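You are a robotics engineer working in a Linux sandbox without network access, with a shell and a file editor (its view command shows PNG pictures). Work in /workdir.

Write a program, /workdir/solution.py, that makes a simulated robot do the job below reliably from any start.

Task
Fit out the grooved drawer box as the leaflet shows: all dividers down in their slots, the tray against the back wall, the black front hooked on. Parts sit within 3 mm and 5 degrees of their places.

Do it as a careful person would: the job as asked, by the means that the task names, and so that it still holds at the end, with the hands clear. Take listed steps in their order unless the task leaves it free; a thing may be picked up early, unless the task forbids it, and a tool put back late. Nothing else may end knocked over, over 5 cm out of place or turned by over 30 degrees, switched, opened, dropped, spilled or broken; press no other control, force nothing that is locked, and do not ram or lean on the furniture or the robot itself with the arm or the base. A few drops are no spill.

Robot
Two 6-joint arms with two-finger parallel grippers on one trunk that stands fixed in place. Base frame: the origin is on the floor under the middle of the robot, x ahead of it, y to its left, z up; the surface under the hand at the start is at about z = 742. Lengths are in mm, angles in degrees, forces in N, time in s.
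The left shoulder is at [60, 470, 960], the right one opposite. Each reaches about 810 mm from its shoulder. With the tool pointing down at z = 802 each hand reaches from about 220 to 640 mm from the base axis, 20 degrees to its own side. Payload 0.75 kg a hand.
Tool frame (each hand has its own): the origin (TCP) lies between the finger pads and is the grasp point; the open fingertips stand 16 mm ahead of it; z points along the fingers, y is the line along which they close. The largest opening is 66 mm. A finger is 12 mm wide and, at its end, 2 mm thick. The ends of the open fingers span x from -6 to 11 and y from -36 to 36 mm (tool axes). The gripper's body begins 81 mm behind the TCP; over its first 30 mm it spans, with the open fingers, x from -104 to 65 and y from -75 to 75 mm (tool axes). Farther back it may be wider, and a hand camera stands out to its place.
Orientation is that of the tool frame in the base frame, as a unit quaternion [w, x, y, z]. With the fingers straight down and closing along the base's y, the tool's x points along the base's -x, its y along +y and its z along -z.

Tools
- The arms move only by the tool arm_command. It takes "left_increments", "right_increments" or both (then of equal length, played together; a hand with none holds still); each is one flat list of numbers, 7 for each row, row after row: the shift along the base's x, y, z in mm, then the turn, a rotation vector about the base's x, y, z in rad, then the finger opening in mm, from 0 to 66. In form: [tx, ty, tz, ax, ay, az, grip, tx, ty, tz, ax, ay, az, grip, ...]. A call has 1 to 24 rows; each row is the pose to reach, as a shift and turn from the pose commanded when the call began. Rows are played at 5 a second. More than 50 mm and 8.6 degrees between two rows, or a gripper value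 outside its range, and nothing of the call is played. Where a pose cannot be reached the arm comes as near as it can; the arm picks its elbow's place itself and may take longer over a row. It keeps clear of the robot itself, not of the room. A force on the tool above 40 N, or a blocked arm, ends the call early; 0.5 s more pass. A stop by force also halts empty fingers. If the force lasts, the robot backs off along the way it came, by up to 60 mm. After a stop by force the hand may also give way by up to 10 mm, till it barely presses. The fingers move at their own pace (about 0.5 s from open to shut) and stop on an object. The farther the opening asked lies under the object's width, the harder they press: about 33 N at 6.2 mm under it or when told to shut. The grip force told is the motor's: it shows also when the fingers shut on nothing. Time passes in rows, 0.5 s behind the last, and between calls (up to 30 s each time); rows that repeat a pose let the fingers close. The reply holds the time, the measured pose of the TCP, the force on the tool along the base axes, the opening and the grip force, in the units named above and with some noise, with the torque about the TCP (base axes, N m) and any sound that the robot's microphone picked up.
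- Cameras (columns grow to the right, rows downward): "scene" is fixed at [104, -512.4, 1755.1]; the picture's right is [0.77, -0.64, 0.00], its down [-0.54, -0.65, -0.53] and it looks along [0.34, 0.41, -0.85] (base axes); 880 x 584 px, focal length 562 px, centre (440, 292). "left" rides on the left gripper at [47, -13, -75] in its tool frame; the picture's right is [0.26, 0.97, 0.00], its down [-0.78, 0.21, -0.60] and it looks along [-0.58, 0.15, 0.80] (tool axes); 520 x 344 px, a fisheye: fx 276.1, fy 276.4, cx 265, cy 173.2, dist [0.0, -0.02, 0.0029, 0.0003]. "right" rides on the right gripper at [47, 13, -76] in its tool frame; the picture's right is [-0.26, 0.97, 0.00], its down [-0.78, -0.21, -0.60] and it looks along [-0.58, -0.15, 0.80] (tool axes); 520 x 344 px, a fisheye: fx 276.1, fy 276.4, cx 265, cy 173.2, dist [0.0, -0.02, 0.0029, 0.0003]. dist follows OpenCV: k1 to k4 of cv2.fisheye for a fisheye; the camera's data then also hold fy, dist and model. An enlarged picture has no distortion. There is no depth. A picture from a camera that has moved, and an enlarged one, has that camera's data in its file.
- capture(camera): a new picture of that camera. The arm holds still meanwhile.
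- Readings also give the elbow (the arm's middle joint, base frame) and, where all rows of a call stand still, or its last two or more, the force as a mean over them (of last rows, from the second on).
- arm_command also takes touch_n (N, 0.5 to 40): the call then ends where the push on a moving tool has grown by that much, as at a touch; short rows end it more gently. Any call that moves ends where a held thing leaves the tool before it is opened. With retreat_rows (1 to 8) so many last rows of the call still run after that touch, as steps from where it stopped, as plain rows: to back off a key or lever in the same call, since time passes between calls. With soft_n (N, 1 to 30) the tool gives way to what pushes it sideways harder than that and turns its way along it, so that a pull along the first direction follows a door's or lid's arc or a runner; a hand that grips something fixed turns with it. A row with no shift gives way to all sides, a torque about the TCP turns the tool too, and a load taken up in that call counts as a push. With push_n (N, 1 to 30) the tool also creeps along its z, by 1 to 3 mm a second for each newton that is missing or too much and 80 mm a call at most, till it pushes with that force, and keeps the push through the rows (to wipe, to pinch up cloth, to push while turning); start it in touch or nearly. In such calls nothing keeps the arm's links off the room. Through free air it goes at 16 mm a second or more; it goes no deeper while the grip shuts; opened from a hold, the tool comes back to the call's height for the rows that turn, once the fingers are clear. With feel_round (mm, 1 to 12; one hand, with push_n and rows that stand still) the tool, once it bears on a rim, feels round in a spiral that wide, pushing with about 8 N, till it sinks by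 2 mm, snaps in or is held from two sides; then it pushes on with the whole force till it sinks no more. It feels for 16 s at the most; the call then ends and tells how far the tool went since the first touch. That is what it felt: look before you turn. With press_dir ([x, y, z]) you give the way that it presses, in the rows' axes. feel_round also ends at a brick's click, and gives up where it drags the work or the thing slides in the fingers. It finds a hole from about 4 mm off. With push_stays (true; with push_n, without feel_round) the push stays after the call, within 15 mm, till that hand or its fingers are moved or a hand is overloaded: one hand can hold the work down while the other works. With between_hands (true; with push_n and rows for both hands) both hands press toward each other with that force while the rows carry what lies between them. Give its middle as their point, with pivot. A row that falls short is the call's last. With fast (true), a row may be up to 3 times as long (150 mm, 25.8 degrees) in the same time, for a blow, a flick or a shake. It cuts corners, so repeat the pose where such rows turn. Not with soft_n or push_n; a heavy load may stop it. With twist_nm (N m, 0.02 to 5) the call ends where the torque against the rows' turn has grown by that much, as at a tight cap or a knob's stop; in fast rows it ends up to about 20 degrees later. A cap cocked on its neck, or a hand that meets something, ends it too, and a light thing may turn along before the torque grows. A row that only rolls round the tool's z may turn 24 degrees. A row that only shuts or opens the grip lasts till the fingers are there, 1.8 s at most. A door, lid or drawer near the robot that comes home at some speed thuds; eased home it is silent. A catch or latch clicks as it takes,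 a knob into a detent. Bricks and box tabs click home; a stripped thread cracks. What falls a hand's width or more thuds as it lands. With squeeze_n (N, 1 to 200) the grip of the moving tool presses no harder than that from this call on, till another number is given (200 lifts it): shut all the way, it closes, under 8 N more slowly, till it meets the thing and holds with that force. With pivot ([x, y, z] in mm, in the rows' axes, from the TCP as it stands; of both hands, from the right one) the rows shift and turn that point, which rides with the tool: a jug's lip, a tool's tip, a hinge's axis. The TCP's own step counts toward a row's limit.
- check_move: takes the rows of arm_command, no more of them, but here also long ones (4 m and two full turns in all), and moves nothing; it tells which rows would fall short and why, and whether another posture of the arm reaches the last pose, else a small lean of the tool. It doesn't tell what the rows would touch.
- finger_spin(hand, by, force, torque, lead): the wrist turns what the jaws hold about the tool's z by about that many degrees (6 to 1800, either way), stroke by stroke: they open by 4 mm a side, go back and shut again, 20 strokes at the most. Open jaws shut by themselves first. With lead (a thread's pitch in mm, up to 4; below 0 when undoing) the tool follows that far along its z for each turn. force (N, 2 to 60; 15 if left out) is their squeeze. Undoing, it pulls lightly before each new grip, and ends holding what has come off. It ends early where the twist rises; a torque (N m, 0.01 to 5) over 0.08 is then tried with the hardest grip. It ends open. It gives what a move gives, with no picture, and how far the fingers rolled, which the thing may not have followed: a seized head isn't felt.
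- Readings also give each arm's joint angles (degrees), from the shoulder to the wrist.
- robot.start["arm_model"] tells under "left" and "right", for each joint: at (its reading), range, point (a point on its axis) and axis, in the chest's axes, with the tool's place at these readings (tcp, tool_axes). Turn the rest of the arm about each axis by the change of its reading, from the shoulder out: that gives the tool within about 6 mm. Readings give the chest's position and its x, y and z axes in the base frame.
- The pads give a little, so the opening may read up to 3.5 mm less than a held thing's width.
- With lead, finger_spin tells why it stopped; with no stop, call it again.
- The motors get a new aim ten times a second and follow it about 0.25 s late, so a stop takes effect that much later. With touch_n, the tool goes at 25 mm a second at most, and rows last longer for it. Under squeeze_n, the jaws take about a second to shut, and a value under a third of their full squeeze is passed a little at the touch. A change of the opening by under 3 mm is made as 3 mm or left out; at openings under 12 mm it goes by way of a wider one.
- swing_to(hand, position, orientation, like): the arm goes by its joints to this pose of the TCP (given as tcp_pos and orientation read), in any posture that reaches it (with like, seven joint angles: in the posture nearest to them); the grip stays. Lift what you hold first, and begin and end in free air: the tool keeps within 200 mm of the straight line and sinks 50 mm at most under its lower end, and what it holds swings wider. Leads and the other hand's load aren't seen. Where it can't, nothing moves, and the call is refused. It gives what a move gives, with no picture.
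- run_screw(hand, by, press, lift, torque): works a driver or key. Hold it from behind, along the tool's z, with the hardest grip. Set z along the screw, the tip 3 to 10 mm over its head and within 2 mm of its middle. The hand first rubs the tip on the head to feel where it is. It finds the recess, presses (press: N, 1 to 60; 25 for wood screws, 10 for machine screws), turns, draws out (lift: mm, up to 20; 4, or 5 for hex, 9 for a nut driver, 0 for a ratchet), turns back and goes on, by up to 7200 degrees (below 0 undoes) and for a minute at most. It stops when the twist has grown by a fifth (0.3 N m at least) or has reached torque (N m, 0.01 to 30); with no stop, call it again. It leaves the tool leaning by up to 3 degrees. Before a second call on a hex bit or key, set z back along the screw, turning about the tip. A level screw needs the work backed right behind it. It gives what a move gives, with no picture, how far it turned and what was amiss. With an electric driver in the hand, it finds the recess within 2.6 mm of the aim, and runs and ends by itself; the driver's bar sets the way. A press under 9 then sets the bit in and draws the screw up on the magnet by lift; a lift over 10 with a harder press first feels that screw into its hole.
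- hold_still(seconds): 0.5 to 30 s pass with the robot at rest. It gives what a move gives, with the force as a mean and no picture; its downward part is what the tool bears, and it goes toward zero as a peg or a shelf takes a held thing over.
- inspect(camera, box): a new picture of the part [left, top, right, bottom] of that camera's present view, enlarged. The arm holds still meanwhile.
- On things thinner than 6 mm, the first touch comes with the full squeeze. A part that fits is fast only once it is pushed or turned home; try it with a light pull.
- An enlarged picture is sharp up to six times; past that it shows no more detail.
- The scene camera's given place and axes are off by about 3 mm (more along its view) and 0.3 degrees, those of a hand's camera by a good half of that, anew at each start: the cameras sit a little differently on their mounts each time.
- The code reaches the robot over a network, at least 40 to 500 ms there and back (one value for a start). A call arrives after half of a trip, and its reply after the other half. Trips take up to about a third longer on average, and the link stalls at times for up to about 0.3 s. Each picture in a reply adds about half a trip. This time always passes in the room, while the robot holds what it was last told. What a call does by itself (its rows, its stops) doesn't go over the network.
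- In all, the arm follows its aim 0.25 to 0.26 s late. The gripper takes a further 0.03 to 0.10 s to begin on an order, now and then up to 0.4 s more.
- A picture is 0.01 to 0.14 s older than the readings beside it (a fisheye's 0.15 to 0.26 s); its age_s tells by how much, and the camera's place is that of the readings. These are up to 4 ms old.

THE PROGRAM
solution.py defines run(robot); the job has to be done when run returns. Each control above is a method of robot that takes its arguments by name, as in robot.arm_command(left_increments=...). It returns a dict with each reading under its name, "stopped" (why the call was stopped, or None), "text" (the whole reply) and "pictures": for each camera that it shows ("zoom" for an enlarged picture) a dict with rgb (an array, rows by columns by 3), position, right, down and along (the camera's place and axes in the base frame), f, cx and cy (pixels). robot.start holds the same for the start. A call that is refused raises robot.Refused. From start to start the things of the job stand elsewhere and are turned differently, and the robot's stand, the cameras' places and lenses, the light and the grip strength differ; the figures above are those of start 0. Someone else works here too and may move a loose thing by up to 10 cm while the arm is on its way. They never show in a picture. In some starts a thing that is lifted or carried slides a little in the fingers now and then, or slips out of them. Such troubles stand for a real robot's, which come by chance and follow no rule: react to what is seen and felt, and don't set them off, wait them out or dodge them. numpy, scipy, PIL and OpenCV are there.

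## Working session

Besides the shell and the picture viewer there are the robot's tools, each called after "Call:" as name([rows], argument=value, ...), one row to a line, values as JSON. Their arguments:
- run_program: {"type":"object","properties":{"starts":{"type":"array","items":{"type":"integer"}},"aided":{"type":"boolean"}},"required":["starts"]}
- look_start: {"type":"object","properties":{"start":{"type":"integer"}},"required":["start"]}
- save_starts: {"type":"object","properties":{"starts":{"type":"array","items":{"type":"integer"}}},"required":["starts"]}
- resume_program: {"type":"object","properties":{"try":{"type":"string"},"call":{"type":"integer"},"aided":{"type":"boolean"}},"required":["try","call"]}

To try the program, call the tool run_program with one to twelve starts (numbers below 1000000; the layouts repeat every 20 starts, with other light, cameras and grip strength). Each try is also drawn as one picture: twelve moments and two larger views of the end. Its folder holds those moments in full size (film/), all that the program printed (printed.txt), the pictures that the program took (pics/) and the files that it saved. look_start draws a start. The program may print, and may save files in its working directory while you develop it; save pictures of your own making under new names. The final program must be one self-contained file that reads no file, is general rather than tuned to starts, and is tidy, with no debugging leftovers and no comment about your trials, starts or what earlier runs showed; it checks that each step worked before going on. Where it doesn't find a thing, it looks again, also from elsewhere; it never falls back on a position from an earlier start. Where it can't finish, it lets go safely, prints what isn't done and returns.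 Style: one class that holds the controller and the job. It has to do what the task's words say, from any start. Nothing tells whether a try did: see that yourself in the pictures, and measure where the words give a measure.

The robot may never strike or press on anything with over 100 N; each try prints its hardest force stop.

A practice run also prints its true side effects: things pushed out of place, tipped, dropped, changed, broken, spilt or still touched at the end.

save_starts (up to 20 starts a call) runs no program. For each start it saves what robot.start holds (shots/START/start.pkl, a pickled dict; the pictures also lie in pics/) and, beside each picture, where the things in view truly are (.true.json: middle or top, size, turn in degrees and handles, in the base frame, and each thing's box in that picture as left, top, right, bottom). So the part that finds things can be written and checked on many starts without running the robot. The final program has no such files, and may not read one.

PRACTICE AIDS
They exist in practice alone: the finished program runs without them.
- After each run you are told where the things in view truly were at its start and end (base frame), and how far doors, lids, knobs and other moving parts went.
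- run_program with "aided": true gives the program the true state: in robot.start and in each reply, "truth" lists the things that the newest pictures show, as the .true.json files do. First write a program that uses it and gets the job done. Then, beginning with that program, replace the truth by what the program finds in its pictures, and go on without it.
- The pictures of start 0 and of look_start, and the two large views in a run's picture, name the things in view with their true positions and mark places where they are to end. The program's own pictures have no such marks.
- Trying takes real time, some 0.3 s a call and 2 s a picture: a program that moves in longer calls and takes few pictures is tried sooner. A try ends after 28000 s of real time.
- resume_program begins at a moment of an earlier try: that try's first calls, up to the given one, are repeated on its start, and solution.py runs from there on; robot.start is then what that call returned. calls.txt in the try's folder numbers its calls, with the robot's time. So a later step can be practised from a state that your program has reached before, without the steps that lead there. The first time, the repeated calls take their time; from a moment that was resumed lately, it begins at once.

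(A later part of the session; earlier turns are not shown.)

```bash
cd /workdir/work; ls; ls ../runs | tail -20; wc -l main.py src/*.py; cat ../solution.py
```

```text
X16.pkl
X3.pkl
__pycache__
a1.py
a2.py
a3.py
a4.py
a5.py
a6.py
a7.py
bands.npy
c1.py
c2.py
cal16.pkl
cal3.pkl
cam.py
cases.py
chk.py
chk2.py
crop.py
dev.py
drops.py
e1.py
e2.py
e3.py
e4.py
e5.py
e6.py
e7.py
e8.py
ed.py
exp.py
ff.py
fits
fits.py
g1.py
g2.py
g3.py
g4.py
g5.py
g6.py
hist.py
j1.py
j2.py
j3.py
kin.py
lay.py
m0.png
m1.png
m2.png
m3.png
m4.png
main.py
main_024.py
mont.py
moved.py
o1
o2
off
p1.py
p2.py
p3.py
p4.py
plot.py
pv.py
q1.py
q2.py
q3.py
reach.py
s1.py
s2.py
sagfit.py
seg.sh
shots
sol_dev.py
sol_drop.py
sol_drop2.py
sol_survey.py
src
src_018
src_022
src_023
src_026
t1.py
t2.py
t3.py
t4.py
t5.py
t6.py
t7.py
t8.py
tape.py
tr.py
unused.py
v.png
v16.png
v3.png
vis.py
027_start150
027_start151
027_start152
027_start153
027_start154
027_start155
027_start157
027_start164
028_start160
028_start161
028_start162
028_start178
028_start181
028_start184
029_start180
029_start183
029_start188
029_start194
029_start196
029_start199
  2074 main.py
   179 src/1_geometry.py
   266 src/2_things.py
   255 src/3_pictures.py
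   176 src/4_state.py
   187 src/5_motion.py
   406 src/6_look.py
   229 src/7a_plan.py
   321 src/7b_job.py
    55 src/8_end.py
  4148 total
import sys; sys.path.insert(0,'/workdir/work')
import dev, drops, numpy as np
NAMES=['long divider 1','long divider 2','front']
def run(robot):
    m,f=dev.start(robot); rng=np.random.default_rng(drops.number()); todo=set(NAMES); pick=f.pick
    def staged(name):
        hand=pick(name)
        if hand and name in todo:
            todo.remove(name); M=f.where(name); a=f.arms[hand]
            side=rng.choice([-1,1])*rng.uniform(4,14)*(2 if name=='front' else 1)
            f.glide(hand,M@m.shift(rng.normal(0,8),side,0)@m.turn(0,rng.normal(0,6)*m.DEG)@m.turn(2,rng.normal(0,2)*m.DEG)@m.inverse(M)@f.where(hand))
            dev.log(f'[{f.robot.n} t0] DROP',name,round(side))
            a.grip=m.PARTS[name].shape.holds.thickness+10; f.play({hand:[m.joints(hand,a.command)]*2}); f.jaws(hand,0); f.rest()
        return hand
    f.pick=staged
    f.survey()
    for name in NAMES:
        try: f.place(name); print(name,'ok')
        except RuntimeError as e:
            print(name,'FAIL',e); dev.log('FAIL',e)
            for hand in filter(f.held,m.HANDS): f.put_back(hand)
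            if name!='front' and 'not found' in str(e): f.add(name,None,m.NOT_FOUND,m.STANDING)
    dev.state(m,f)
```

```bash
cd /workdir/work; cat src/1_geometry.py src/2_things.py
```

```text
"""Fits out the grooved drawer box: dividers, tray, tray dividers and the hook-on front.

The parts are found by fitting their edges in enlarged pictures. One Kalman filter holds the
places of all things, the errors of the cameras and the errors of the arms' readings.
Lengths are in mm, angles in rad, poses are 4 x 4 matrices.
"""
from contextlib import suppress
from itertools import pairwise, product
from types import SimpleNamespace as Record

import cv2
import numpy as np
from scipy.linalg import block_diag
from scipy.sparse import coo_matrix
from scipy.sparse.csgraph import dijkstra
from scipy.spatial.transform import Rotation

DEG = np.pi / 180


# ---------------------------------------------------------------- poses and solids

def shift(x=0.0, y=0.0, z=0.0):
    M = np.eye(4)
    M[:3, 3] = x, y, z
    return M


def turn(axis, angle):
    """Turn about the axis 0, 1 or 2; an array of angles gives an array of poses."""
    M = np.tile(np.eye(4), np.shape(angle) + (1, 1))
    a, b = (axis + 1) % 3, (axis + 2) % 3
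    M[..., a, a] = M[..., b, b] = np.cos(angle)
    M[..., b, a] = np.sin(angle)
    M[..., a, b] = -np.sin(angle)
    return M


def pose(rotation, position):
    M = shift(*position)
    M[:3, :3] = rotation
    return M


def inverse(M):
    return pose(M[:3, :3].T, -M[:3, :3].T @ M[:3, 3])


def carry(M, points):
    return points @ np.swapaxes(M[..., :3, :3], -1, -2) + M[..., None, :3, 3]


def motion(twist, about=(0.0, 0.0, 0.0)):
    """The move that shifts a point by twist[:3] and turns about it by twist[3:]."""
    R = Rotation.from_rotvec(twist[3:]).as_matrix()
    return pose(R, about - R @ about + twist[:3])


def difference(A, B):
    """Shift and rotation vector that take pose B to pose A."""
    return np.r_[A[:3, 3] - B[:3, 3], Rotation.from_matrix(A[:3, :3] @ B[:3, :3].T).as_rotvec()]


def between(A, B, share):
    return motion(difference(B, A) * share, A[:3, 3]) @ A


def adjoint(M):
    A = np.zeros((6, 6))
    A[:3, :3] = A[3:, 3:] = M[:3, :3]
    A[:3, 3:] = np.cross(M[:3, 3], M[:3, :3].T).T
    return A


def spread(x, y, z, about_x, about_y, about_z):
    """Covariance of a pose, from deviations in mm and degrees."""
    return np.diag(np.square([x, y, z, about_x * DEG, about_y * DEG, about_z * DEG]))


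def unit(v):
    return v / (np.linalg.norm(v, axis=-1, keepdims=True) + 1e-12)


def cuboids(rows):
    return np.array(rows, float).reshape(-1, 3, 2)


def corners(solids):
    return np.array([c for solid in solids for c in product(*solid)])


def ring(x_range, y_range, z=0.0):
    """Points all round a level rectangle."""
    xs, ys = (np.linspace(*span, int(np.ptp(span) / 14) + 2) for span in (x_range, y_range))
    points = np.array(list(product(xs, ys, [z])))
    return points[np.isin(points[:, 0], x_range) | np.isin(points[:, 1], y_range)]


def blocks(solids, M, grow=0.0):
    """Cuboids at a pose, each as the 3 x 5 array [rotation into it | offset | half size]."""
    out = np.zeros((len(solids), 3, 5))
    out[:, :, :4] = inverse(M)[:3]
    out[:, :, 3] -= solids.mean(2)
    out[:, :, 4] = np.diff(solids)[..., 0] / 2 + grow
    return out


def within(points, solid):
    flat = points @ solid[:, :, :3].reshape(-1, 3).T
    return flat.reshape(points.shape[:-1] + (len(solid), 3)) + solid[:, :, 3]


def gap(points, solid):
    """Distance from each point to the nearest block, negative inside."""
    d = np.abs(within(points, solid)) - solid[:, :, 4]
    return (np.linalg.norm(np.maximum(d, 0), axis=-1) + np.minimum(d.max(-1), 0)).min(-1)


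def hidden(eye, points, solid):
    p = within(points, solid)
    way = within(eye, solid) - p + 1e-9
    a, b = (-solid[:, :, 4] - p) / way, (solid[:, :, 4] - p) / way
    enter, leave = np.minimum(a, b).max(-1), np.maximum(a, b).min(-1)
    return ((leave > enter) & (leave > 0) & (enter < 1)).any(-1)


def relief(solid):
    """The height of the blocks over the table, in cells of 2 mm."""
    heights = np.full((800, 500), TABLE, np.float32)
    tops = [(corners([np.c_[-block[:, 4], block[:, 4]]]) - block[:, 3]) @ block[:, :3] for block in solid]
    for points in sorted(tops, key=lambda points: points[:, 2].max()):
        hull = cv2.convexHull(np.int32(np.stack(cells_of(points)[::-1], -1)))
        cv2.fillConvexPoly(heights, hull, max(TABLE, float(points[:, 2].max())))
    return heights


def cells_of(points):
    x, y = np.moveaxis(np.rint(points[..., :2] / 2).astype(int), -1, 0)
    return np.clip(y + 400, 0, 799), np.clip(x, 0, 499)


def shape(solids, cuts=(), colour=None, creases=(1,), shortest=5.0, bevel=0.4, bulk=(), tip=None, **more):
    """A body of cuboids less cuts, with sample points along its edges.

    creases tells which edges count, by the quarters of space that are filled around them, and
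    bevel how blunt they are; bulk takes up room but has no straight edges; tip is one of the two
    points that go in first, if these are not the lower corners.
    """
    solids, cuts = cuboids(solids), cuboids(cuts)
    ticks = [np.unique(np.concatenate([solids, cuts])[:, a]) for a in range(3)]
    cells = np.stack(np.meshgrid(*[(t[1:] + t[:-1]) / 2 for t in ticks], indexing="ij"), -1)
    inside = [((cells[..., None, :] > s[:, :, 0]) & (cells[..., None, :] < s[:, :, 1]))
              .all(-1).any(-1) for s in (solids, cuts)]
    filled = np.pad(inside[0] & ~inside[1], 1).astype(int)
    samples = [np.zeros((0, 8))]
    for a, b, c in (0, 1, 2), (1, 0, 2), (2, 0, 1):
        f = filled.transpose(a, b, c)
        crease = np.isin(f[:, 1:, 1:] + f[:, :-1, 1:] + f[:, 1:, :-1] + f[:, :-1, :-1], creases)
        for j, k in zip(*np.nonzero(crease.any(0))):
            for low, high in ticks[a][np.nonzero(np.diff(crease[:, j, k]))[0]].reshape(-1, 2):
                if high - low < shortest:
                    continue
                count = max(1, round((high - low - 4) / 8))
                pitch = (high - low - 4) / count
                rows = np.zeros((count, 8))
                rows[:, a] = low + 2 + (np.arange(count) + 0.5) * pitch
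                rows[:, b], rows[:, c], rows[:, 3 + a] = ticks[b][j], ticks[c][k], pitch / 2
                rows[:, 6:] = 1 / np.sqrt(count), bevel
                samples.append(rows)
    tips = np.multiply(tip or (solids[:, 0].max(), 0, 0), [[-1, 1, 1], [1, 1, 1]])
    return Record(solids=np.concatenate([solids, cuboids(bulk)]), edges=np.concatenate(samples),
                  colour=colour, height=solids[:, 2].max(), tips=tips, **more)


def carry_edges(M, edges):
    """Edge samples are rows of point, half the stretch of edge it stands for, weight and bevel."""
    return np.c_[carry(M, edges[:, :3]), edges[:, 3:6] @ M[:3, :3].T, edges[:, 6:]]


# ---------------------------------------------------------------- the things of the job

TABLE, MAT = 740.0, 742.0
TABLE_TOP = cuboids([0, 1500, -1500, 1500, 700, TABLE])
SEARCH_GRID = np.array(list(product(range(260, 741, 20), range(-680, 681, 20), [TABLE + 25])))
LANE = 110 / 3
HALF_TURN = turn(2, np.pi)
UP = np.array([0, 0, 1.0])
STRADDLE, LET_GO = 27, 14

# Mean and deviation of log brightness, log red/green and log green/blue, against the table's.
COLOURS = {"yellow": ([0.35, 0.06, 0.35], [0.35, 0.07, 0.12]),
           "brown": ([-0.2, 0.08, -0.08], [0.35, 0.06, 0.07]),
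           "cream": ([0.8, -0.07, -0.03], [0.3, 0.08, 0.11]),
           "black": ([-0.85, -0.15, -0.32], [0.6, 0.07, 0.09])}


def slot(middle, width=7.0):
    return middle - width / 2, middle + width / 2


def holds(spots, depth, easy, thickness=6.0, side=0.0, way=UP, slants=(0,)):
    """Where the fingertips may take a part: along it, below its top and off its middle plane.

    easy is the distance from the middle at which its weight begins to twist it in the fingers,
    way is the side from which they come, and slants are the degrees that it may tip in its holder.
    """
    return Record(spots=spots, depth=depth, easy=easy, thickness=thickness, side=side, way=way,
                  slants=np.array(slants), opening=min(thickness + STRADDLE, 66))


BOX = shape([[-172, 172, -122, 122, 0, 8], [-172, -160, -122, 122, 0, 85],
             [160, 172, -122, 122, 0, 85], [-172, 172, -122, -110, 0, 85],
             [-172, 172, 110, 122, 0, 85]],
            [[-165, 165, *slot(y), 8, 85] for y in (-LANE, LANE)]
            + [[*slot(x), 0, 115, 8, 85] for x in (-96, 32, 96)]
            + [[*slot(x), -115, 0, 8, 85] for x in (-32, 32, 96)]
            + [[-172, -160, *slot(y, 22), 81, 85] for y in (-75, 75)],
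            "yellow", creases=(1, 3), shortest=7.5, sided=True, holds=holds([], 20, 0, 12))
LONG = shape([[-164, 164, -3, 3, 0, 42]], [[*slot(x), -3, 3, 21, 42] for x in (-96, -32, 32, 96)],
             "brown", shortest=7.5, sided=False, entry=77, snug=68,
             holds=holds([-76, -64, -52, -12, 0, 12, 52, 64, 76], 19, 70))
CROSS = shape([[-114, 114, -3, 3, 0, 42]], [[*slot(x), -3, 3, 0, 21] for x in (-LANE, LANE)],
              "cream", sided=False, entry=77, snug=68,
              holds=holds(range(-84, 85, 7), 19, 80))
SHORT = shape([[-73.5, 73.5, -3, 3, 0, 42]], [[*slot(-3.7), -3, 3, 0, 21]],
              "cream", sided=True, entry=77, snug=17,
              holds=holds(range(-49, 50, 7), 19, 70))
TRAY = shape([[-108.5, 108.5, -55, 55, 0, 4], [-108.5, 108.5, -55, -47, 0, 30],
              [-108.5, 108.5, 47, 55, 0, 30], [-108.5, -101.5, -55, 55, 0, 30],
              [101.5, 108.5, -55, 55, 0, 30]], [[*slot(x), -51, 51, 4, 30] for x in (-35, 35)],
             "brown", creases=(1, 3), shortest=7.5, sided=False, entry=35, snug=-np.inf,
             holds=holds([-16, -8, 0, 8, 16], 20, 30, 8, -51))
SMALL = shape([[-50.5, 50.5, -3, 3, 0, 26]], [], "cream", sided=False, entry=26, snug=18,
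              holds=holds(range(-21, 22, 7), 14, 40, slants=(0, -9, 9, -18, 18)))
FRONT = shape([[-135, 135, -8.3, 8.3, 0, 115]]
              + [[*slot(x, 20.4), *rest] for x in (-75, 75)
                 for rest in ([8.3, 10.3, 82, 101.5], [8.3, 25.5, 79, 82], [22.5, 25.5, 64, 82])],
              [], "black", bevel=0.8, bulk=[-14, 14, -29, -8, 43, 71], tip=(75, 22.5, 64),
              sided=True, entry=19, snug=2.6, holds=holds([-16, -8, 0, 8, 16], 22, 14, 18))
RACK = shape([[-68, -46, -125, 125, 0, 22], [46, 68, -125, 125, 0, 22]], creases=(), sided=False)
STAND = shape([[-34, -20, -42, 42, 0, 15], [20, 34, -42, 42, 0, 15]], creases=(), sided=False)
REST = shape([[-130, 130, -30, 30, 0, 8], [-130, -108, -30, 30, 0, 28],
              [108, 130, -30, 30, 0, 28]], creases=(), sided=False)

HOLDERS = {"divider rack": RACK, "front holder": REST, "small holder": STAND}

# In the leaflet's order: shape, holder, place in the holder, what it goes into, its seat there.
ACROSS = turn(2, np.pi / 2)
PARTS = {name: Record(shape=form, holder=holder, stored=stored, host=host, seat=seat)
         for name, form, holder, stored, host, seat in [
    ("long divider 1", LONG, "divider rack", shift(0, -105, 8), "box", shift(0, -LANE, 8)),
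    ("long divider 2", LONG, "divider rack", shift(0, -63, 8), "box", shift(0, LANE, 8)),
    ("cross divider 1", CROSS, "divider rack", shift(0, -21, 8), "box", shift(96, 0, 8) @ ACROSS),
    ("cross divider 2", CROSS, "divider rack", shift(0, 21, 8), "box", shift(32, 0, 8) @ ACROSS),
    ("short divider 1", SHORT, "divider rack", shift(0, 63, 8), "box",
     shift(-32, -40.4, 8) @ ACROSS.T),
    ("short divider 2", SHORT, "divider rack", shift(0, 105, 8), "box",
     shift(-96, 40.4, 8) @ ACROSS),
    ("tray", TRAY, None, None, "box", shift(105, 0, 50) @ ACROSS.T),
    ("tray divider 1", SMALL, "small holder", shift(0, 22, 8), "tray", shift(-35, 0, 4) @ ACROSS),
    ("tray divider 2", SMALL, "small holder", shift(0, -22, 8), "tray", shift(35, 0, 4) @ ACROSS),
    ("front", FRONT, "front holder", shift(0, 0, 8), "box", shift(-181.6, 0, 2) @ ACROSS.T)]}


# ---------------------------------------------------------------- the arms

HANDS = "left", "right"
SHOULDER = {"left": np.array([60.0, 470, 960]), "right": np.array([60.0, -470, 960])}
ELBOW, FOREARM, WRIST = np.array([59.55, 0, 300]), 300.0, 199.8
FINGERTIP = shift(z=16)
DOWN = turn(1, np.pi)
REACH = 596.0
LOWEST = np.array([-165, -95, 5, -120, 12, -168]) * DEG
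HIGHEST = np.array([165, 68, 170, 120, 123, 168]) * DEG
# How far each joint hangs off its command, and how far friction lets it trail to either side.
SAG = np.array([0, 1.1, 0.45, 0, 0, 0]) * DEG
FRICTION = np.array([0.17, 0.75, 0.38, 0.25, 0.25, 0.25]) * DEG
LEAST_STEP = np.array([0.06, 0.08, 0.07, 0.12, 0.1, 0.12]) * DEG

MOUNTING = cuboids([[-250, 180, -600, 600, 790, 835], [-20, 160, 370, 570, 835, 990],
                    [-20, 160, -570, -370, 835, 990], [-260, -160, -50, 50, 835, 1700]])
UPPER_ARM = cuboids([[-25, 25, -45, 45, -20, 70], [-18, 18, -18, 18, 70, 250],
                     [-25, 90, -50, 50, 240, 330]])
LOWER_ARM = cuboids([[-25, 25, -50, 50, -25, 70], [-18, 18, -18, 18, 70, 150],
                     [-28, 28, -42, 42, 150, 322]])
GRIPPER = cuboids([[-34, 34, -36, 36, -210, -133], [-44, 16, -25, 25, -135, -99],
                   [-118, -40, -24, 24, -138, -92], [-24, 24, -76, 76, -103, -72]])
LENS = cuboids([20, 62, -26, 26, -94, -68])
BODY_POINTS = np.concatenate([corners(GRIPPER), corners(LENS)]
                             + [ring(x, y, z[1]) for x, y, z in (*GRIPPER[2:], *LENS)])


def links(hand, q):
    """The poses behind each of the six joints."""
    steps = (shift(*SHOULDER[hand]) @ turn(2, q[0]), turn(1, q[1]), shift(*ELBOW) @ turn(1, q[2]),
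             shift(z=FOREARM) @ turn(2, q[3]), turn(1, q[4]), turn(2, q[5]))
    out = [steps[0]]
    for step in steps[1:]:
        out.append(out[-1] @ step)
    return out


def forward(hand, q):
    return links(hand, q)[-1] @ shift(z=WRIST)


def wrist_of(M):
    return M[..., :3, 3] - WRIST * M[..., :3, 2]


def joints(hand, M):
    """Joint angles for tool poses; out of reach, the arm is stretched toward them."""
    w = wrist_of(M) - SHOULDER[hand]
    upper = np.linalg.norm(ELBOW)
    d = np.clip(np.linalg.norm(w, axis=-1), 20, upper + FOREARM - 1)
    kink = np.arctan2(ELBOW[0], ELBOW[2])
    waist = np.arctan2(w[..., 1], w[..., 0])
    lean = (np.arctan2(np.hypot(w[..., 0], w[..., 1]), w[..., 2]) - kink
            - np.arccos((upper ** 2 + d ** 2 - FOREARM ** 2) / (2 * upper * d)))
    bend = kink + np.arccos((d ** 2 - upper ** 2 - FOREARM ** 2) / (2 * upper * FOREARM))
    W = turn(1, -lean - bend) @ turn(2, -waist) @ M
    return np.stack([waist, lean, bend, np.arctan2(W[..., 1, 2], W[..., 0, 2]),
                     np.arccos(np.clip(W[..., 2, 2], -1, 1)),
                     np.arctan2(W[..., 2, 1], -W[..., 2, 0])], -1)


def row_share(A, B):
    """The step between two tool poses, in the longest steps that a row may take."""
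    step = difference(B, A)
    return max(np.linalg.norm(step[:3]) / 47, np.linalg.norm(step[3:]) / 0.142)


def stretch_cost(distance):
    """Grows as the wrist comes near the end of its reach."""
    return np.where(distance < REACH, (np.maximum(distance - 555, 0) / 25) ** 2, np.inf)


def crowding(room):
    """Grows as a gap gets narrow."""
    return np.where(room > 2.5, (np.maximum(8 - room, 0) / 5) ** 2, np.inf)


def finger_size(back):
    """Half width, inner face and outer face of a finger, so far behind its tip."""
    return min(6 + 0.33 * back, 29), 0.09 * back, min(2 + 0.38 * back, 28)


def finger_solids(opening):
    rows = []
    for near, far in (0, 14), (14, 28), (28, 46), (46, 88):
        half, _, outer = finger_size(far)
        rows += [[-half, half, *sorted(side * (opening / 2 + np.array([0.09 * near, outer]))),
                  16 - far, 16 - near] for side in (1, -1)]
    return cuboids(rows)


def hand_points(opening):
    points = []
    for back in 0, 6, 12, 18, 25, 32, 40, 52, 66:
        half, inner, outer = finger_size(back)
        points += [[x, side * (opening / 2 + y), 16 - back]
                   for x, y, side in product((-half, half), (inner, outer), (1, -1))]
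    return np.concatenate([points, BODY_POINTS])


def other_hand(hand):
    return HANDS[hand == "left"]


def raised(hand, tool, lift, reach):
    """The tool pose lifted, and drawn toward the shoulder till the wrist is within that reach."""
    w = wrist_of(tool) + [0, 0, lift] - SHOULDER[hand]
    out = np.hypot(w[0], w[1])
    share = min(1.0, np.sqrt(max(reach ** 2 - w[2] ** 2, 250 ** 2)) / out) if lift else 1.0
    return shift(*w[:2] * (share - 1), lift) @ tool


def workable(hand, tools):
    """Cost of tool poses for an arm; infinite beyond its reach or its joints' range."""
    q = joints(hand, tools)
    cost = stretch_cost(np.linalg.norm(wrist_of(tools) - SHOULDER[hand], axis=-1))
    return np.where(((q > LOWEST) & (q < HIGHEST)).all(-1), cost, np.inf)


def grips(spots, side, height, tilts):
    """Tool poses that pinch an upright wall from above, leaning along it; with spot and lean."""
    rows = np.array(list(product(spots, np.multiply(tilts, DEG), (0, np.pi))))
    tools = turn(1, rows[:, 1]) @ DOWN @ turn(2, rows[:, 2]) @ inverse(FINGERTIP)
    tools[:, :3, 3] += rows[:, :1] * [1, 0, 0] + [0, side, height]
    return tools, rows[:, 0], rows[:, 1]


def pinches(form, slants=(0,)):
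    """Every way to pinch a part: by its faces from any edge, or by its edges from either face.

    Each is a hold with its tool poses and their costs; slants roll the hand out of true.
    """
    hold, middle, end = form.holds, form.height / 2, form.solids[:, 0].max()
    kinds = [(facing, hold.spots, middle, hold.depth, hold.thickness)
             for facing in (np.eye(4), HALF_TURN if hold.side else turn(0, np.pi))]
    if not hold.side:
        kinds += [(turn(1, a * DEG), [0], end, 25, hold.thickness) for a in (90, -90)]
    if not hold.side and form.height < 50:
        kinds += [(turn(0, a * DEG), hold.spots, 3, depth, form.height)
                  for a, depth in product((90, -90), (5, 12))]
    found = []
    for (facing, spots, top, depth, thickness), slant in product(kinds, slants):
        if not slant or thickness == hold.thickness:
            tools, _, lean = grips(spots, 0, -depth / 2, range(-40, 41, 20))
            place = shift(z=middle) @ facing @ shift(0, hold.side, top - depth / 2)
            slanted = place @ turn(0, slant * DEG)
            pinch = holds(spots, depth, hold.easy, thickness, way=slanted[:3, 2])
            pinch.grips, pinch.true = slanted @ tools, place @ tools
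            reach = np.abs((pinch.true @ FINGERTIP)[:, 0, 3])
            pinch.costs = (reach / hold.easy) ** 2 + (lean / (35 * DEG)) ** 2 + (slant / 25) ** 2 + 4 / depth
            found.append(pinch)
    return found


def end_regions(form):
    """The corners of the spaces round a part's ends that are looked at closely; one if it is short."""
    (_, end), across, (_, top) = np.c_[corners(form.solids).min(0), corners(form.solids).max(0)]
    spans = [(-end - 20, 80 - end), (end - 80, end + 20)] if end > 80 else [(-end - 20, end + 20)]
    return [corners([[span, across + [-15, 15], (-20, top)]]) for span in spans]


def seat_in_box(name):
    plan = PARTS[name]
    return plan.seat if plan.host == "box" else PARTS[plan.host].seat @ plan.seat


def fitted_before(name):
    """The box and the parts that go in before this one, as blocks in the box's frame."""
    earlier = list(PARTS)[:list(PARTS).index(name)]
    return np.concatenate([blocks(BOX.solids, np.eye(4))]
                          + [blocks(PARTS[part].shape.solids, seat_in_box(part)) for part in earlier])


def seat_room(name, tools):
    """For grips on a part, the room that the fingers have in its seat; none unless they come from above."""
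    points = hand_points(PARTS[name].shape.holds.thickness + LET_GO)
    room = gap(carry(seat_in_box(name) @ tools, points), fitted_before(name)).min(1)
    return np.where((tools[:, 2, 2] < -0.45) & (np.abs(tools[:, 1, 1]) > 0.95), room, -99)
```

```bash
cd /workdir/work; cat src/4_state.py src/5_motion.py
```

```text
# ---------------------------------------------------------------- the controller and the job

ARM_SLACK = spread(0.9, 0.9, 0.9, 0.25, 0.25, 0.25)
JOINT_ERRORS = np.diag(np.square([0.8, 0.8, 1.0, 2.5, 2.5, 2.5]) * DEG ** 2)
STANDING = spread(8, 8, 0.4, 0.15, 0.15, 3)
NUDGED = spread(1.5, 1.5, 0.1, 0.03, 0.03, 0.4)
MOVED = spread(45, 45, 0, 0, 0, 12)
PLAY = spread(1.5, 0.6, 0.2, 0.7, 0.1, 0.3)
CARRIED = spread(0.1, 0.05, 0.1, 0.05, 0.1, 0.05)
TOUCHED = spread(0.3, 0.15, 1.0, 0.4, 2.5, 0.2)
SLID = spread(7, 0.5, 7, 1.5, 12, 0.5)
ALONG = spread(8, 0.5, 0.3, 2, 0.3, 0.3)
FALLEN = spread(8, 2, 2, 8, 2, 2)
GRIPPED = spread(2.5, 1.5, 2.5, 2.5, 2.5, 1)
SLOT_LIMITS = (-1.2, -0.7, -0.6), (1.2, 0.7, np.inf)
NOT_FOUND = shift(z=-1000)
WORTH_A_MOVE = 1.5
MAT_ROOM = 130.0  # how far the box may come toward the robot with its middle still on the mat
POOR_FIT, SURE_FIT = 0.4, 0.55


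class DrawerFitter:
    """Looks, plans and moves. A RuntimeError from any step means that the job cannot go on."""

    def __init__(self, robot):
        self.robot = robot
        self.rng = np.random.default_rng(0)
        self.frames, self.cov = {}, np.zeros((0, 0))
        self.arms, self.lenses = {}, {}
        self.done = []
        self.nearest = None
        self.misses, self.fallen = 0, False
        self.fixtures = blocks(np.concatenate([TABLE_TOP, MOUNTING]), np.eye(4))
        pictures = robot.start["pictures"]
        self.lenses["scene"] = pictures["scene"]
        self.add("scene", None, camera_pose(pictures["scene"]), spread(4, 4, 7, 0.35, 0.35, 0.35))
        for hand in HANDS:
            tool = self.read_tool(robot.start, hand)
            mount = inverse(tool) @ camera_pose(pictures[hand])
            self.arms[hand] = Record(q=joints(hand, tool), command=tool, adrift=True, onward=None,
                                     posture=robot.start[hand + "_joint angles"], grip=66.0,
                                     opening=66.0, sag=SAG.copy(), friction=FRICTION.copy())
            self.lenses[hand + " camera"] = pictures[hand]
            self.add(hand + " base", None, np.eye(4), spread(2, 2, 2, 0.08, 0.08, 0.1))
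            self.add(hand + " joints", hand + " base", np.zeros(6), JOINT_ERRORS)
            self.add(hand, hand + " joints", np.eye(4), ARM_SLACK)
            self.add(hand + " camera", hand, mount, spread(2, 2, 2, 0.25, 0.25, 0.25))
        for name, form in {"box": BOX, "tray": TRAY, **HOLDERS}.items():
            self.add(name, None, NOT_FOUND, STANDING, form)
        for name, plan in PARTS.items():
            if plan.holder:
                self.add(name, plan.holder, plan.stored, PLAY, plan.shape)
            self.frames[name].origin = plan.holder, self.frames[name].local

    # ------------------------------------------------------------ what is known

    def add(self, name, parent, local, doubt, form=None):
        """Enters a frame with its pose in its parent's, or forgets what was known of it."""
        if name not in self.frames:
            self.frames[name] = Record(at=slice(len(self.cov), len(self.cov) + 6), shape=form, side=0.0)
            self.cov = block_diag(self.cov, doubt)
        frame = self.frames[name]
        frame.parent, frame.local = parent, local
        self.cov[frame.at] = self.cov[:, frame.at] = 0
        self.cov[frame.at, frame.at] = doubt

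    def locate(self, name):
        """The pose of a frame, and the twist that each unknown gives it."""
        if name is None:
            return np.eye(4), np.zeros((6, len(self.cov)))
        frame = self.frames[name]
        M, J = self.locate(frame.parent)
        if frame.local.ndim == 2:
            M = M @ frame.local
            J[:, frame.at] = adjoint(M)
            return M, J
        hand = name.split()[0]
        chain = [M @ link for link in links(hand, self.arms[hand].q + frame.local)]
        J[:, frame.at] = np.transpose([adjoint(link)[:, 3 + axis]
                                       for link, axis in zip(chain, (2, 1, 1, 2, 1, 2))])
        return chain[-1] @ shift(z=WRIST), J

    def where(self, name):
        return self.locate(name)[0]

    def correct(self, change):
        for frame in self.frames.values():
            step = change[frame.at]
            frame.local = frame.local @ motion(step) if frame.local.ndim == 2 else frame.local + step

    def transform(self, name, rows):
        """Replaces a frame's unknowns by these combinations of all unknowns."""
        A = np.eye(len(self.cov))
        A[self.frames[name].at] = rows
        self.cov = A @ self.cov @ A.T

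    def attach(self, name, parent, turned=np.eye(4)):
        """From now on the thing goes with another parent; its axes may be turned as well."""
        (M, J), (P, K) = self.locate(name), self.locate(parent)
        M = M @ turned
        self.transform(name, adjoint(inverse(M)) @ (J - K))
        self.frames[name].parent, self.frames[name].local = parent, inverse(P) @ M

    def turn_round(self, name):
        self.attach(name, self.frames[name].parent, HALF_TURN)
        self.frames[name].side *= -1

    def about_grip(self, name, doubt):
        """The doubt of a held thing is given at the fingertips, that of any other at its own foot."""
        frame = self.frames[name]
        if frame.parent not in HANDS:
            return doubt
        A = adjoint(inverse(frame.local) @ FINGERTIP)
        return A @ doubt @ A.T

    def loosen(self, name, doubt):
        at = self.frames[name].at
        self.cov[at, at] += self.about_grip(name, doubt)

    def things(self, without=()):
        return [name for name, frame in self.frames.items() if frame.shape and name not in without]

    def held(self, hand):
        return next((name for name in self.things() if self.frames[name].parent == hand), None)

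    def members(self, name):
        """A holder is seen by the parts that stand in it."""
        if name in HOLDERS:
            return [part for part in self.things() if self.frames[part].parent == name]
        return [name]

    def supports(self, name):
        """What a thing stands in, from the table up, and the thing itself."""
        parent = self.frames[name].parent
        return [name] if parent in (None, *HANDS) else [*self.supports(parent), name]

    def assembly(self, base="box"):
        """A standing thing with all that is in it or on it."""
        return [name for name in self.things() if self.supports(name)[0] == base]

    def outline(self, names):
        return np.concatenate([carry(self.where(part), corners(self.frames[part].shape.solids))
                               for name in names for part in self.members(name)])

    def solids(self, names, grow=0.0):
        return np.concatenate([np.zeros((0, 3, 5))] + [
            blocks(self.frames[name].shape.solids, self.where(name), grow) for name in names])

    def arm_solids(self, hand, tool=None, grow=0.0, lens=True):
        tool = self.where(hand) if tool is None else tool
        chain = links(hand, joints(hand, tool))
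        fingers = finger_solids(self.arms[hand].opening)
        return np.concatenate([blocks(UPPER_ARM, chain[1], grow), blocks(LOWER_ARM, chain[2], grow),
                               blocks(GRIPPER, tool, grow), blocks(LENS[:int(lens)], tool, grow),
                               blocks(fingers, tool, grow / 2)])

    def surroundings(self, without):
        return np.concatenate([self.fixtures, self.solids(self.things(without))])

    def obstacles(self, hand):
        return np.concatenate([self.surroundings([self.held(hand)]),
                               self.arm_solids(other_hand(hand), grow=15)])

    def clearance(self, hand, tools, solid, opening=None):
        """For each tool pose, the least gap from the arm and its load to these blocks."""
        points = hand_points(self.arms[hand].opening if opening is None else opening)
        load = self.held(hand)
        if load:
            frame = self.frames[load]
            points = np.concatenate([points, carry(frame.local, frame.shape.edges[::3, :3])])
        q = joints(hand, tools)
        forearm = (shift(*SHOULDER[hand]) @ turn(2, q[:, 0]) @ turn(1, q[:, 1]) @ shift(*ELBOW)
                   @ turn(1, q[:, 2]))
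        points = np.concatenate([carry(tools, points), carry(forearm, corners(LOWER_ARM))], 1)
        return np.array([gap(row, solid).min() for row in points])

    # ------------------------------------------------------------ moving

    @staticmethod
    def read_tool(reply, hand):
        w, x, y, z = reply[hand + "_orientation"]
        return pose(Rotation.from_quat([x, y, z, w]).as_matrix(), reply[hand + "_tcp_pos"])

    def note(self, reply):
        """Takes in a reply's readings; tells whether the call ran to its end.

        The farther a hand went, the less its local error holds.
        """
        for hand, arm in self.arms.items():
            tool = self.read_tool(reply, hand)
            step = difference(tool, forward(hand, arm.q))
            arm.q, arm.opening = joints(hand, tool), reply[hand + "_opening"]
            arm.posture = reply[hand + "_joint angles"]
            keep = np.exp(-0.005 - np.linalg.norm(step[:3]) / 250 - np.linalg.norm(step[3:]) / 0.8)
            frame = self.frames[hand]
            frame.local = between(np.eye(4), frame.local, keep)
            self.transform(hand, keep * np.eye(len(self.cov))[frame.at])
            self.loosen(hand, (1 - keep ** 2) * ARM_SLACK)
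        return not reply["stopped"] and "out of reach" not in reply["text"]

    def rest(self, seconds=0.5):
        self.note(self.robot.hold_still(seconds=seconds))
        self.check_loads()

    def check_loads(self):
        """Fingers that have shut on a part have lost it: that interrupts the step at hand."""
        for hand, arm in self.arms.items():
            name = self.held(hand)
            if name and arm.opening < 2:
                self.attach(name, None)
                raise InterruptedError(hand)

    def anchor(self, hand):
        """After a stop the commanded pose is unknown: sets it anew, where the hand is."""
        arm = self.arms[hand]
        arm.command = forward(hand, arm.q - arm.sag)
        x, y, z, w = Rotation.from_matrix(arm.command[:3, :3]).as_quat().tolist()
        try:
            arm.adrift = not self.note(self.robot.swing_to(
                hand=hand, position=arm.command[:3, 3].tolist(), orientation=[w, x, y, z], like=arm.posture))
        except self.robot.Refused:
            pass

    def increments(self, hand, tools):
        arm = self.arms[hand]
        return [float(value) for M in tools for value in (*difference(M, arm.command), arm.grip)]

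    def play(self, rows):
        """Sends rows of commanded joint angles, equally many for each hand; False if stopped."""
        stops = [[self.arms[hand].command, *(forward(hand, q) for q in path)] for hand, path in rows.items()]
        poses = []
        for now, then in pairwise(zip(*stops)):
            count = 1 + int(max(row_share(a, b) for a, b in zip(now, then)))
            poses += [[between(a, b, k / count) for a, b in zip(now, then)] for k in range(1, count + 1)]
        for first in range(0, len(poses), 24):
            paths = dict(zip(rows, zip(*poses[first:first + 24])))
            ran = self.note(self.robot.arm_command(**{
                hand + "_increments": self.increments(hand, path) for hand, path in paths.items()}))
            for hand, path in paths.items():
                arm = self.arms[hand]
                arm.command = path[-1]
                if not ran:
                    arm.command, arm.adrift, arm.onward = forward(hand, arm.q - arm.sag), True, None
            if not ran:
                self.rest()
                return False
            self.check_loads()
        return True

    def aim(self, hand, tools):
        """The joint readings at which the tool truly has these poses."""
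        base, offsets, slack = (self.frames[hand + part].local for part in (" base", " joints", ""))
        return joints(hand, inverse(base) @ tools @ inverse(slack)) - offsets

    def follow(self, paths, learn=True, pause=True):
        """Goes through joint readings, leading each joint by its friction while it has to move.

        Without a pause, the joints stay under their lead, and the next path goes on from this one.
        """
        rows, ways = {}, {}
        for hand, path in paths.items():
            arm = self.arms[hand]
            if arm.adrift:
                self.anchor(hand)
            way, idle, rows[hand] = np.zeros(6), np.zeros(6), []
            last = arm.q if arm.onward is None else arm.onward
            for q in [*path, path[-1], path[-1]][:len(path) + 2 * pause]:
                moved = np.abs(q - last) > LEAST_STEP
                way, last = np.where(moved, np.sign(q - last), way), np.where(moved, q, last)
                idle = (idle + 1) * ~moved
                rows[hand].append(q - arm.sag + way * arm.friction * (idle < 3))
            rows[hand].append(path[-1] - arm.sag if pause else rows[hand][-1])
            ways[hand], arm.onward = way, None if pause else path[-1]
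        if not self.play(rows):
            return False
        for hand, way in ways.items() if learn else ():
            arm = self.arms[hand]
            short = (paths[hand][-1] - arm.q) * np.abs(way)
            usual = np.clip(short, -0.35 * DEG, 0.35 * DEG)
            arm.sag = np.clip(arm.sag - 0.2 * usual - 0.8 * (short - usual),
                              SAG - 2 * FRICTION, SAG + 2.5 * FRICTION)
            least = 0.75 * FRICTION + 0.25 * np.maximum(arm.sag - SAG, 0) * (SAG > 0)
            arm.friction = np.clip(arm.friction + 0.15 * usual * way, least, 2 * FRICTION)
        return True

    def glide(self, hand, goal, pace=8.0, learn=True):
        """Moves the tool straight to a pose, by so many mm a row."""
        start = self.where(hand)
        way = difference(goal, start)
        count = int(max(np.linalg.norm(way[:3]), 200 * np.linalg.norm(way[3:])) / pace) + 1
        tools = np.array([between(start, goal, k / count) for k in range(1, count + 1)])
        return self.follow({hand: self.aim(hand, tools)}, learn)

    def settle(self, hand, goal, tolerance, points=FINGERTIP[None, :3, 3], tries=5):
        """Corrects in free air until points of the tool are that near their places, sideways."""
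        for _ in range(tries):
            miss = np.abs(carry(self.where(hand), points) - carry(goal, points))
            if np.hypot(miss[:, 0], miss[:, 1]).max() < tolerance and miss[:, 2].max() < 2 * tolerance:
                return True
            self.glide(hand, goal)
        return False

    def jaws(self, hand, opening):
        arm = self.arms[hand]
        if abs(arm.grip - opening) >= 3:
            arm.grip = float(opening)
            self.play({hand: [joints(hand, arm.command)] * 3})
        return arm.opening

    def route(self, hand, goal):
        """The joint path to a pose that is short and keeps clear, and its least gap on the way."""
        start, solid, routes = self.where(hand), self.obstacles(hand), []
        for lift, reach in [(0, 600), *product((40, 80, 130, 200), (590, 520, 440))]:
            stops = [start, raised(hand, start, lift, reach), raised(hand, goal, lift, reach), goal]
            stops = self.aim(hand, np.array(stops))
            stops[1:3] = np.clip(stops[1:3], np.minimum(LOWEST + 0.03, stops[::3]),
                                 np.maximum(HIGHEST - 0.03, stops[::3]))
            path = [stops[0]]
            for a, b in zip(stops, stops[1:]):
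                count = int(np.abs((b - a) * [18, 18, 12, 9, 9, 9]).sum() * 0.9) + 1
                path += [a + (b - a) * k / count for k in range(1, count + 1)]
            tools = np.array([self.frames[hand + " base"].local
                              @ forward(hand, q + self.frames[hand + " joints"].local) for q in path])
            gaps = self.clearance(hand, tools, solid)
            ends = np.minimum(*(np.linalg.norm(tools[:, :3, 3] - end[:3, 3], axis=1) * 0.5 + edge
                                for end, edge in ((start, gaps[0]), (goal, gaps[-1]))))
            lack = np.maximum(np.minimum(ends, 35) - gaps, 0).max()
            routes.append((len(path) + 3 * lack, lack, path[1:]))
            if lack == 0 and not lift:
                break
        return min(routes, key=lambda option: option[0])[1:]

    def travel(self, hand, goal, make_way=True):
        """Takes the hand through free air to a pose; an empty other hand makes way."""
        other = other_hand(hand)
        for _ in range(3):
            path = self.route(hand, goal)[1]
            gaps = self.clearance(hand, np.array([forward(hand, q) for q in path]), self.arm_solids(other))
            crowded = min(gaps[-1], gaps.min() + max(43 - gaps[0], 0)) < 40
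            if make_way and crowded and self.arms[other].grip > 0:
                self.travel(other, self.parking(other), make_way=False)
                path = self.route(hand, goal)[1]
            if self.follow({hand: path}, learn=False):
                if np.abs(self.arms[hand].q - path[-1]).max() < 4 * DEG:
                    return True
                self.arms[hand].adrift = True
        return False

    def parking(self, hand):
        """A pose off the table in which the arm hides the least from the scene camera."""
        out = np.sign(SHOULDER[hand][1])
        table = np.array(list(product(range(300, 701, 50), range(-600, 601, 60), [780.0])))
        options = []
        for waist, lean in product((-75, -45, 25, 55, 85), (-25, 10)):
            tool = forward(hand, np.array([out * waist, lean, 100 - lean, 0, 80, 0]) * DEG)
            tool = shift(z=1020 - tool[2, 3]) @ tool
            shade = hidden(self.where("scene")[:3, 3], table, self.arm_solids(hand, tool, 15)).sum()
            options.append((shade + (8 if waist < 0 else 0) + abs(waist - 40) / 30, tool))
        return min(options, key=lambda option: option[0])[1]

    def park(self, hand):
        self.travel(hand, self.parking(hand))
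```

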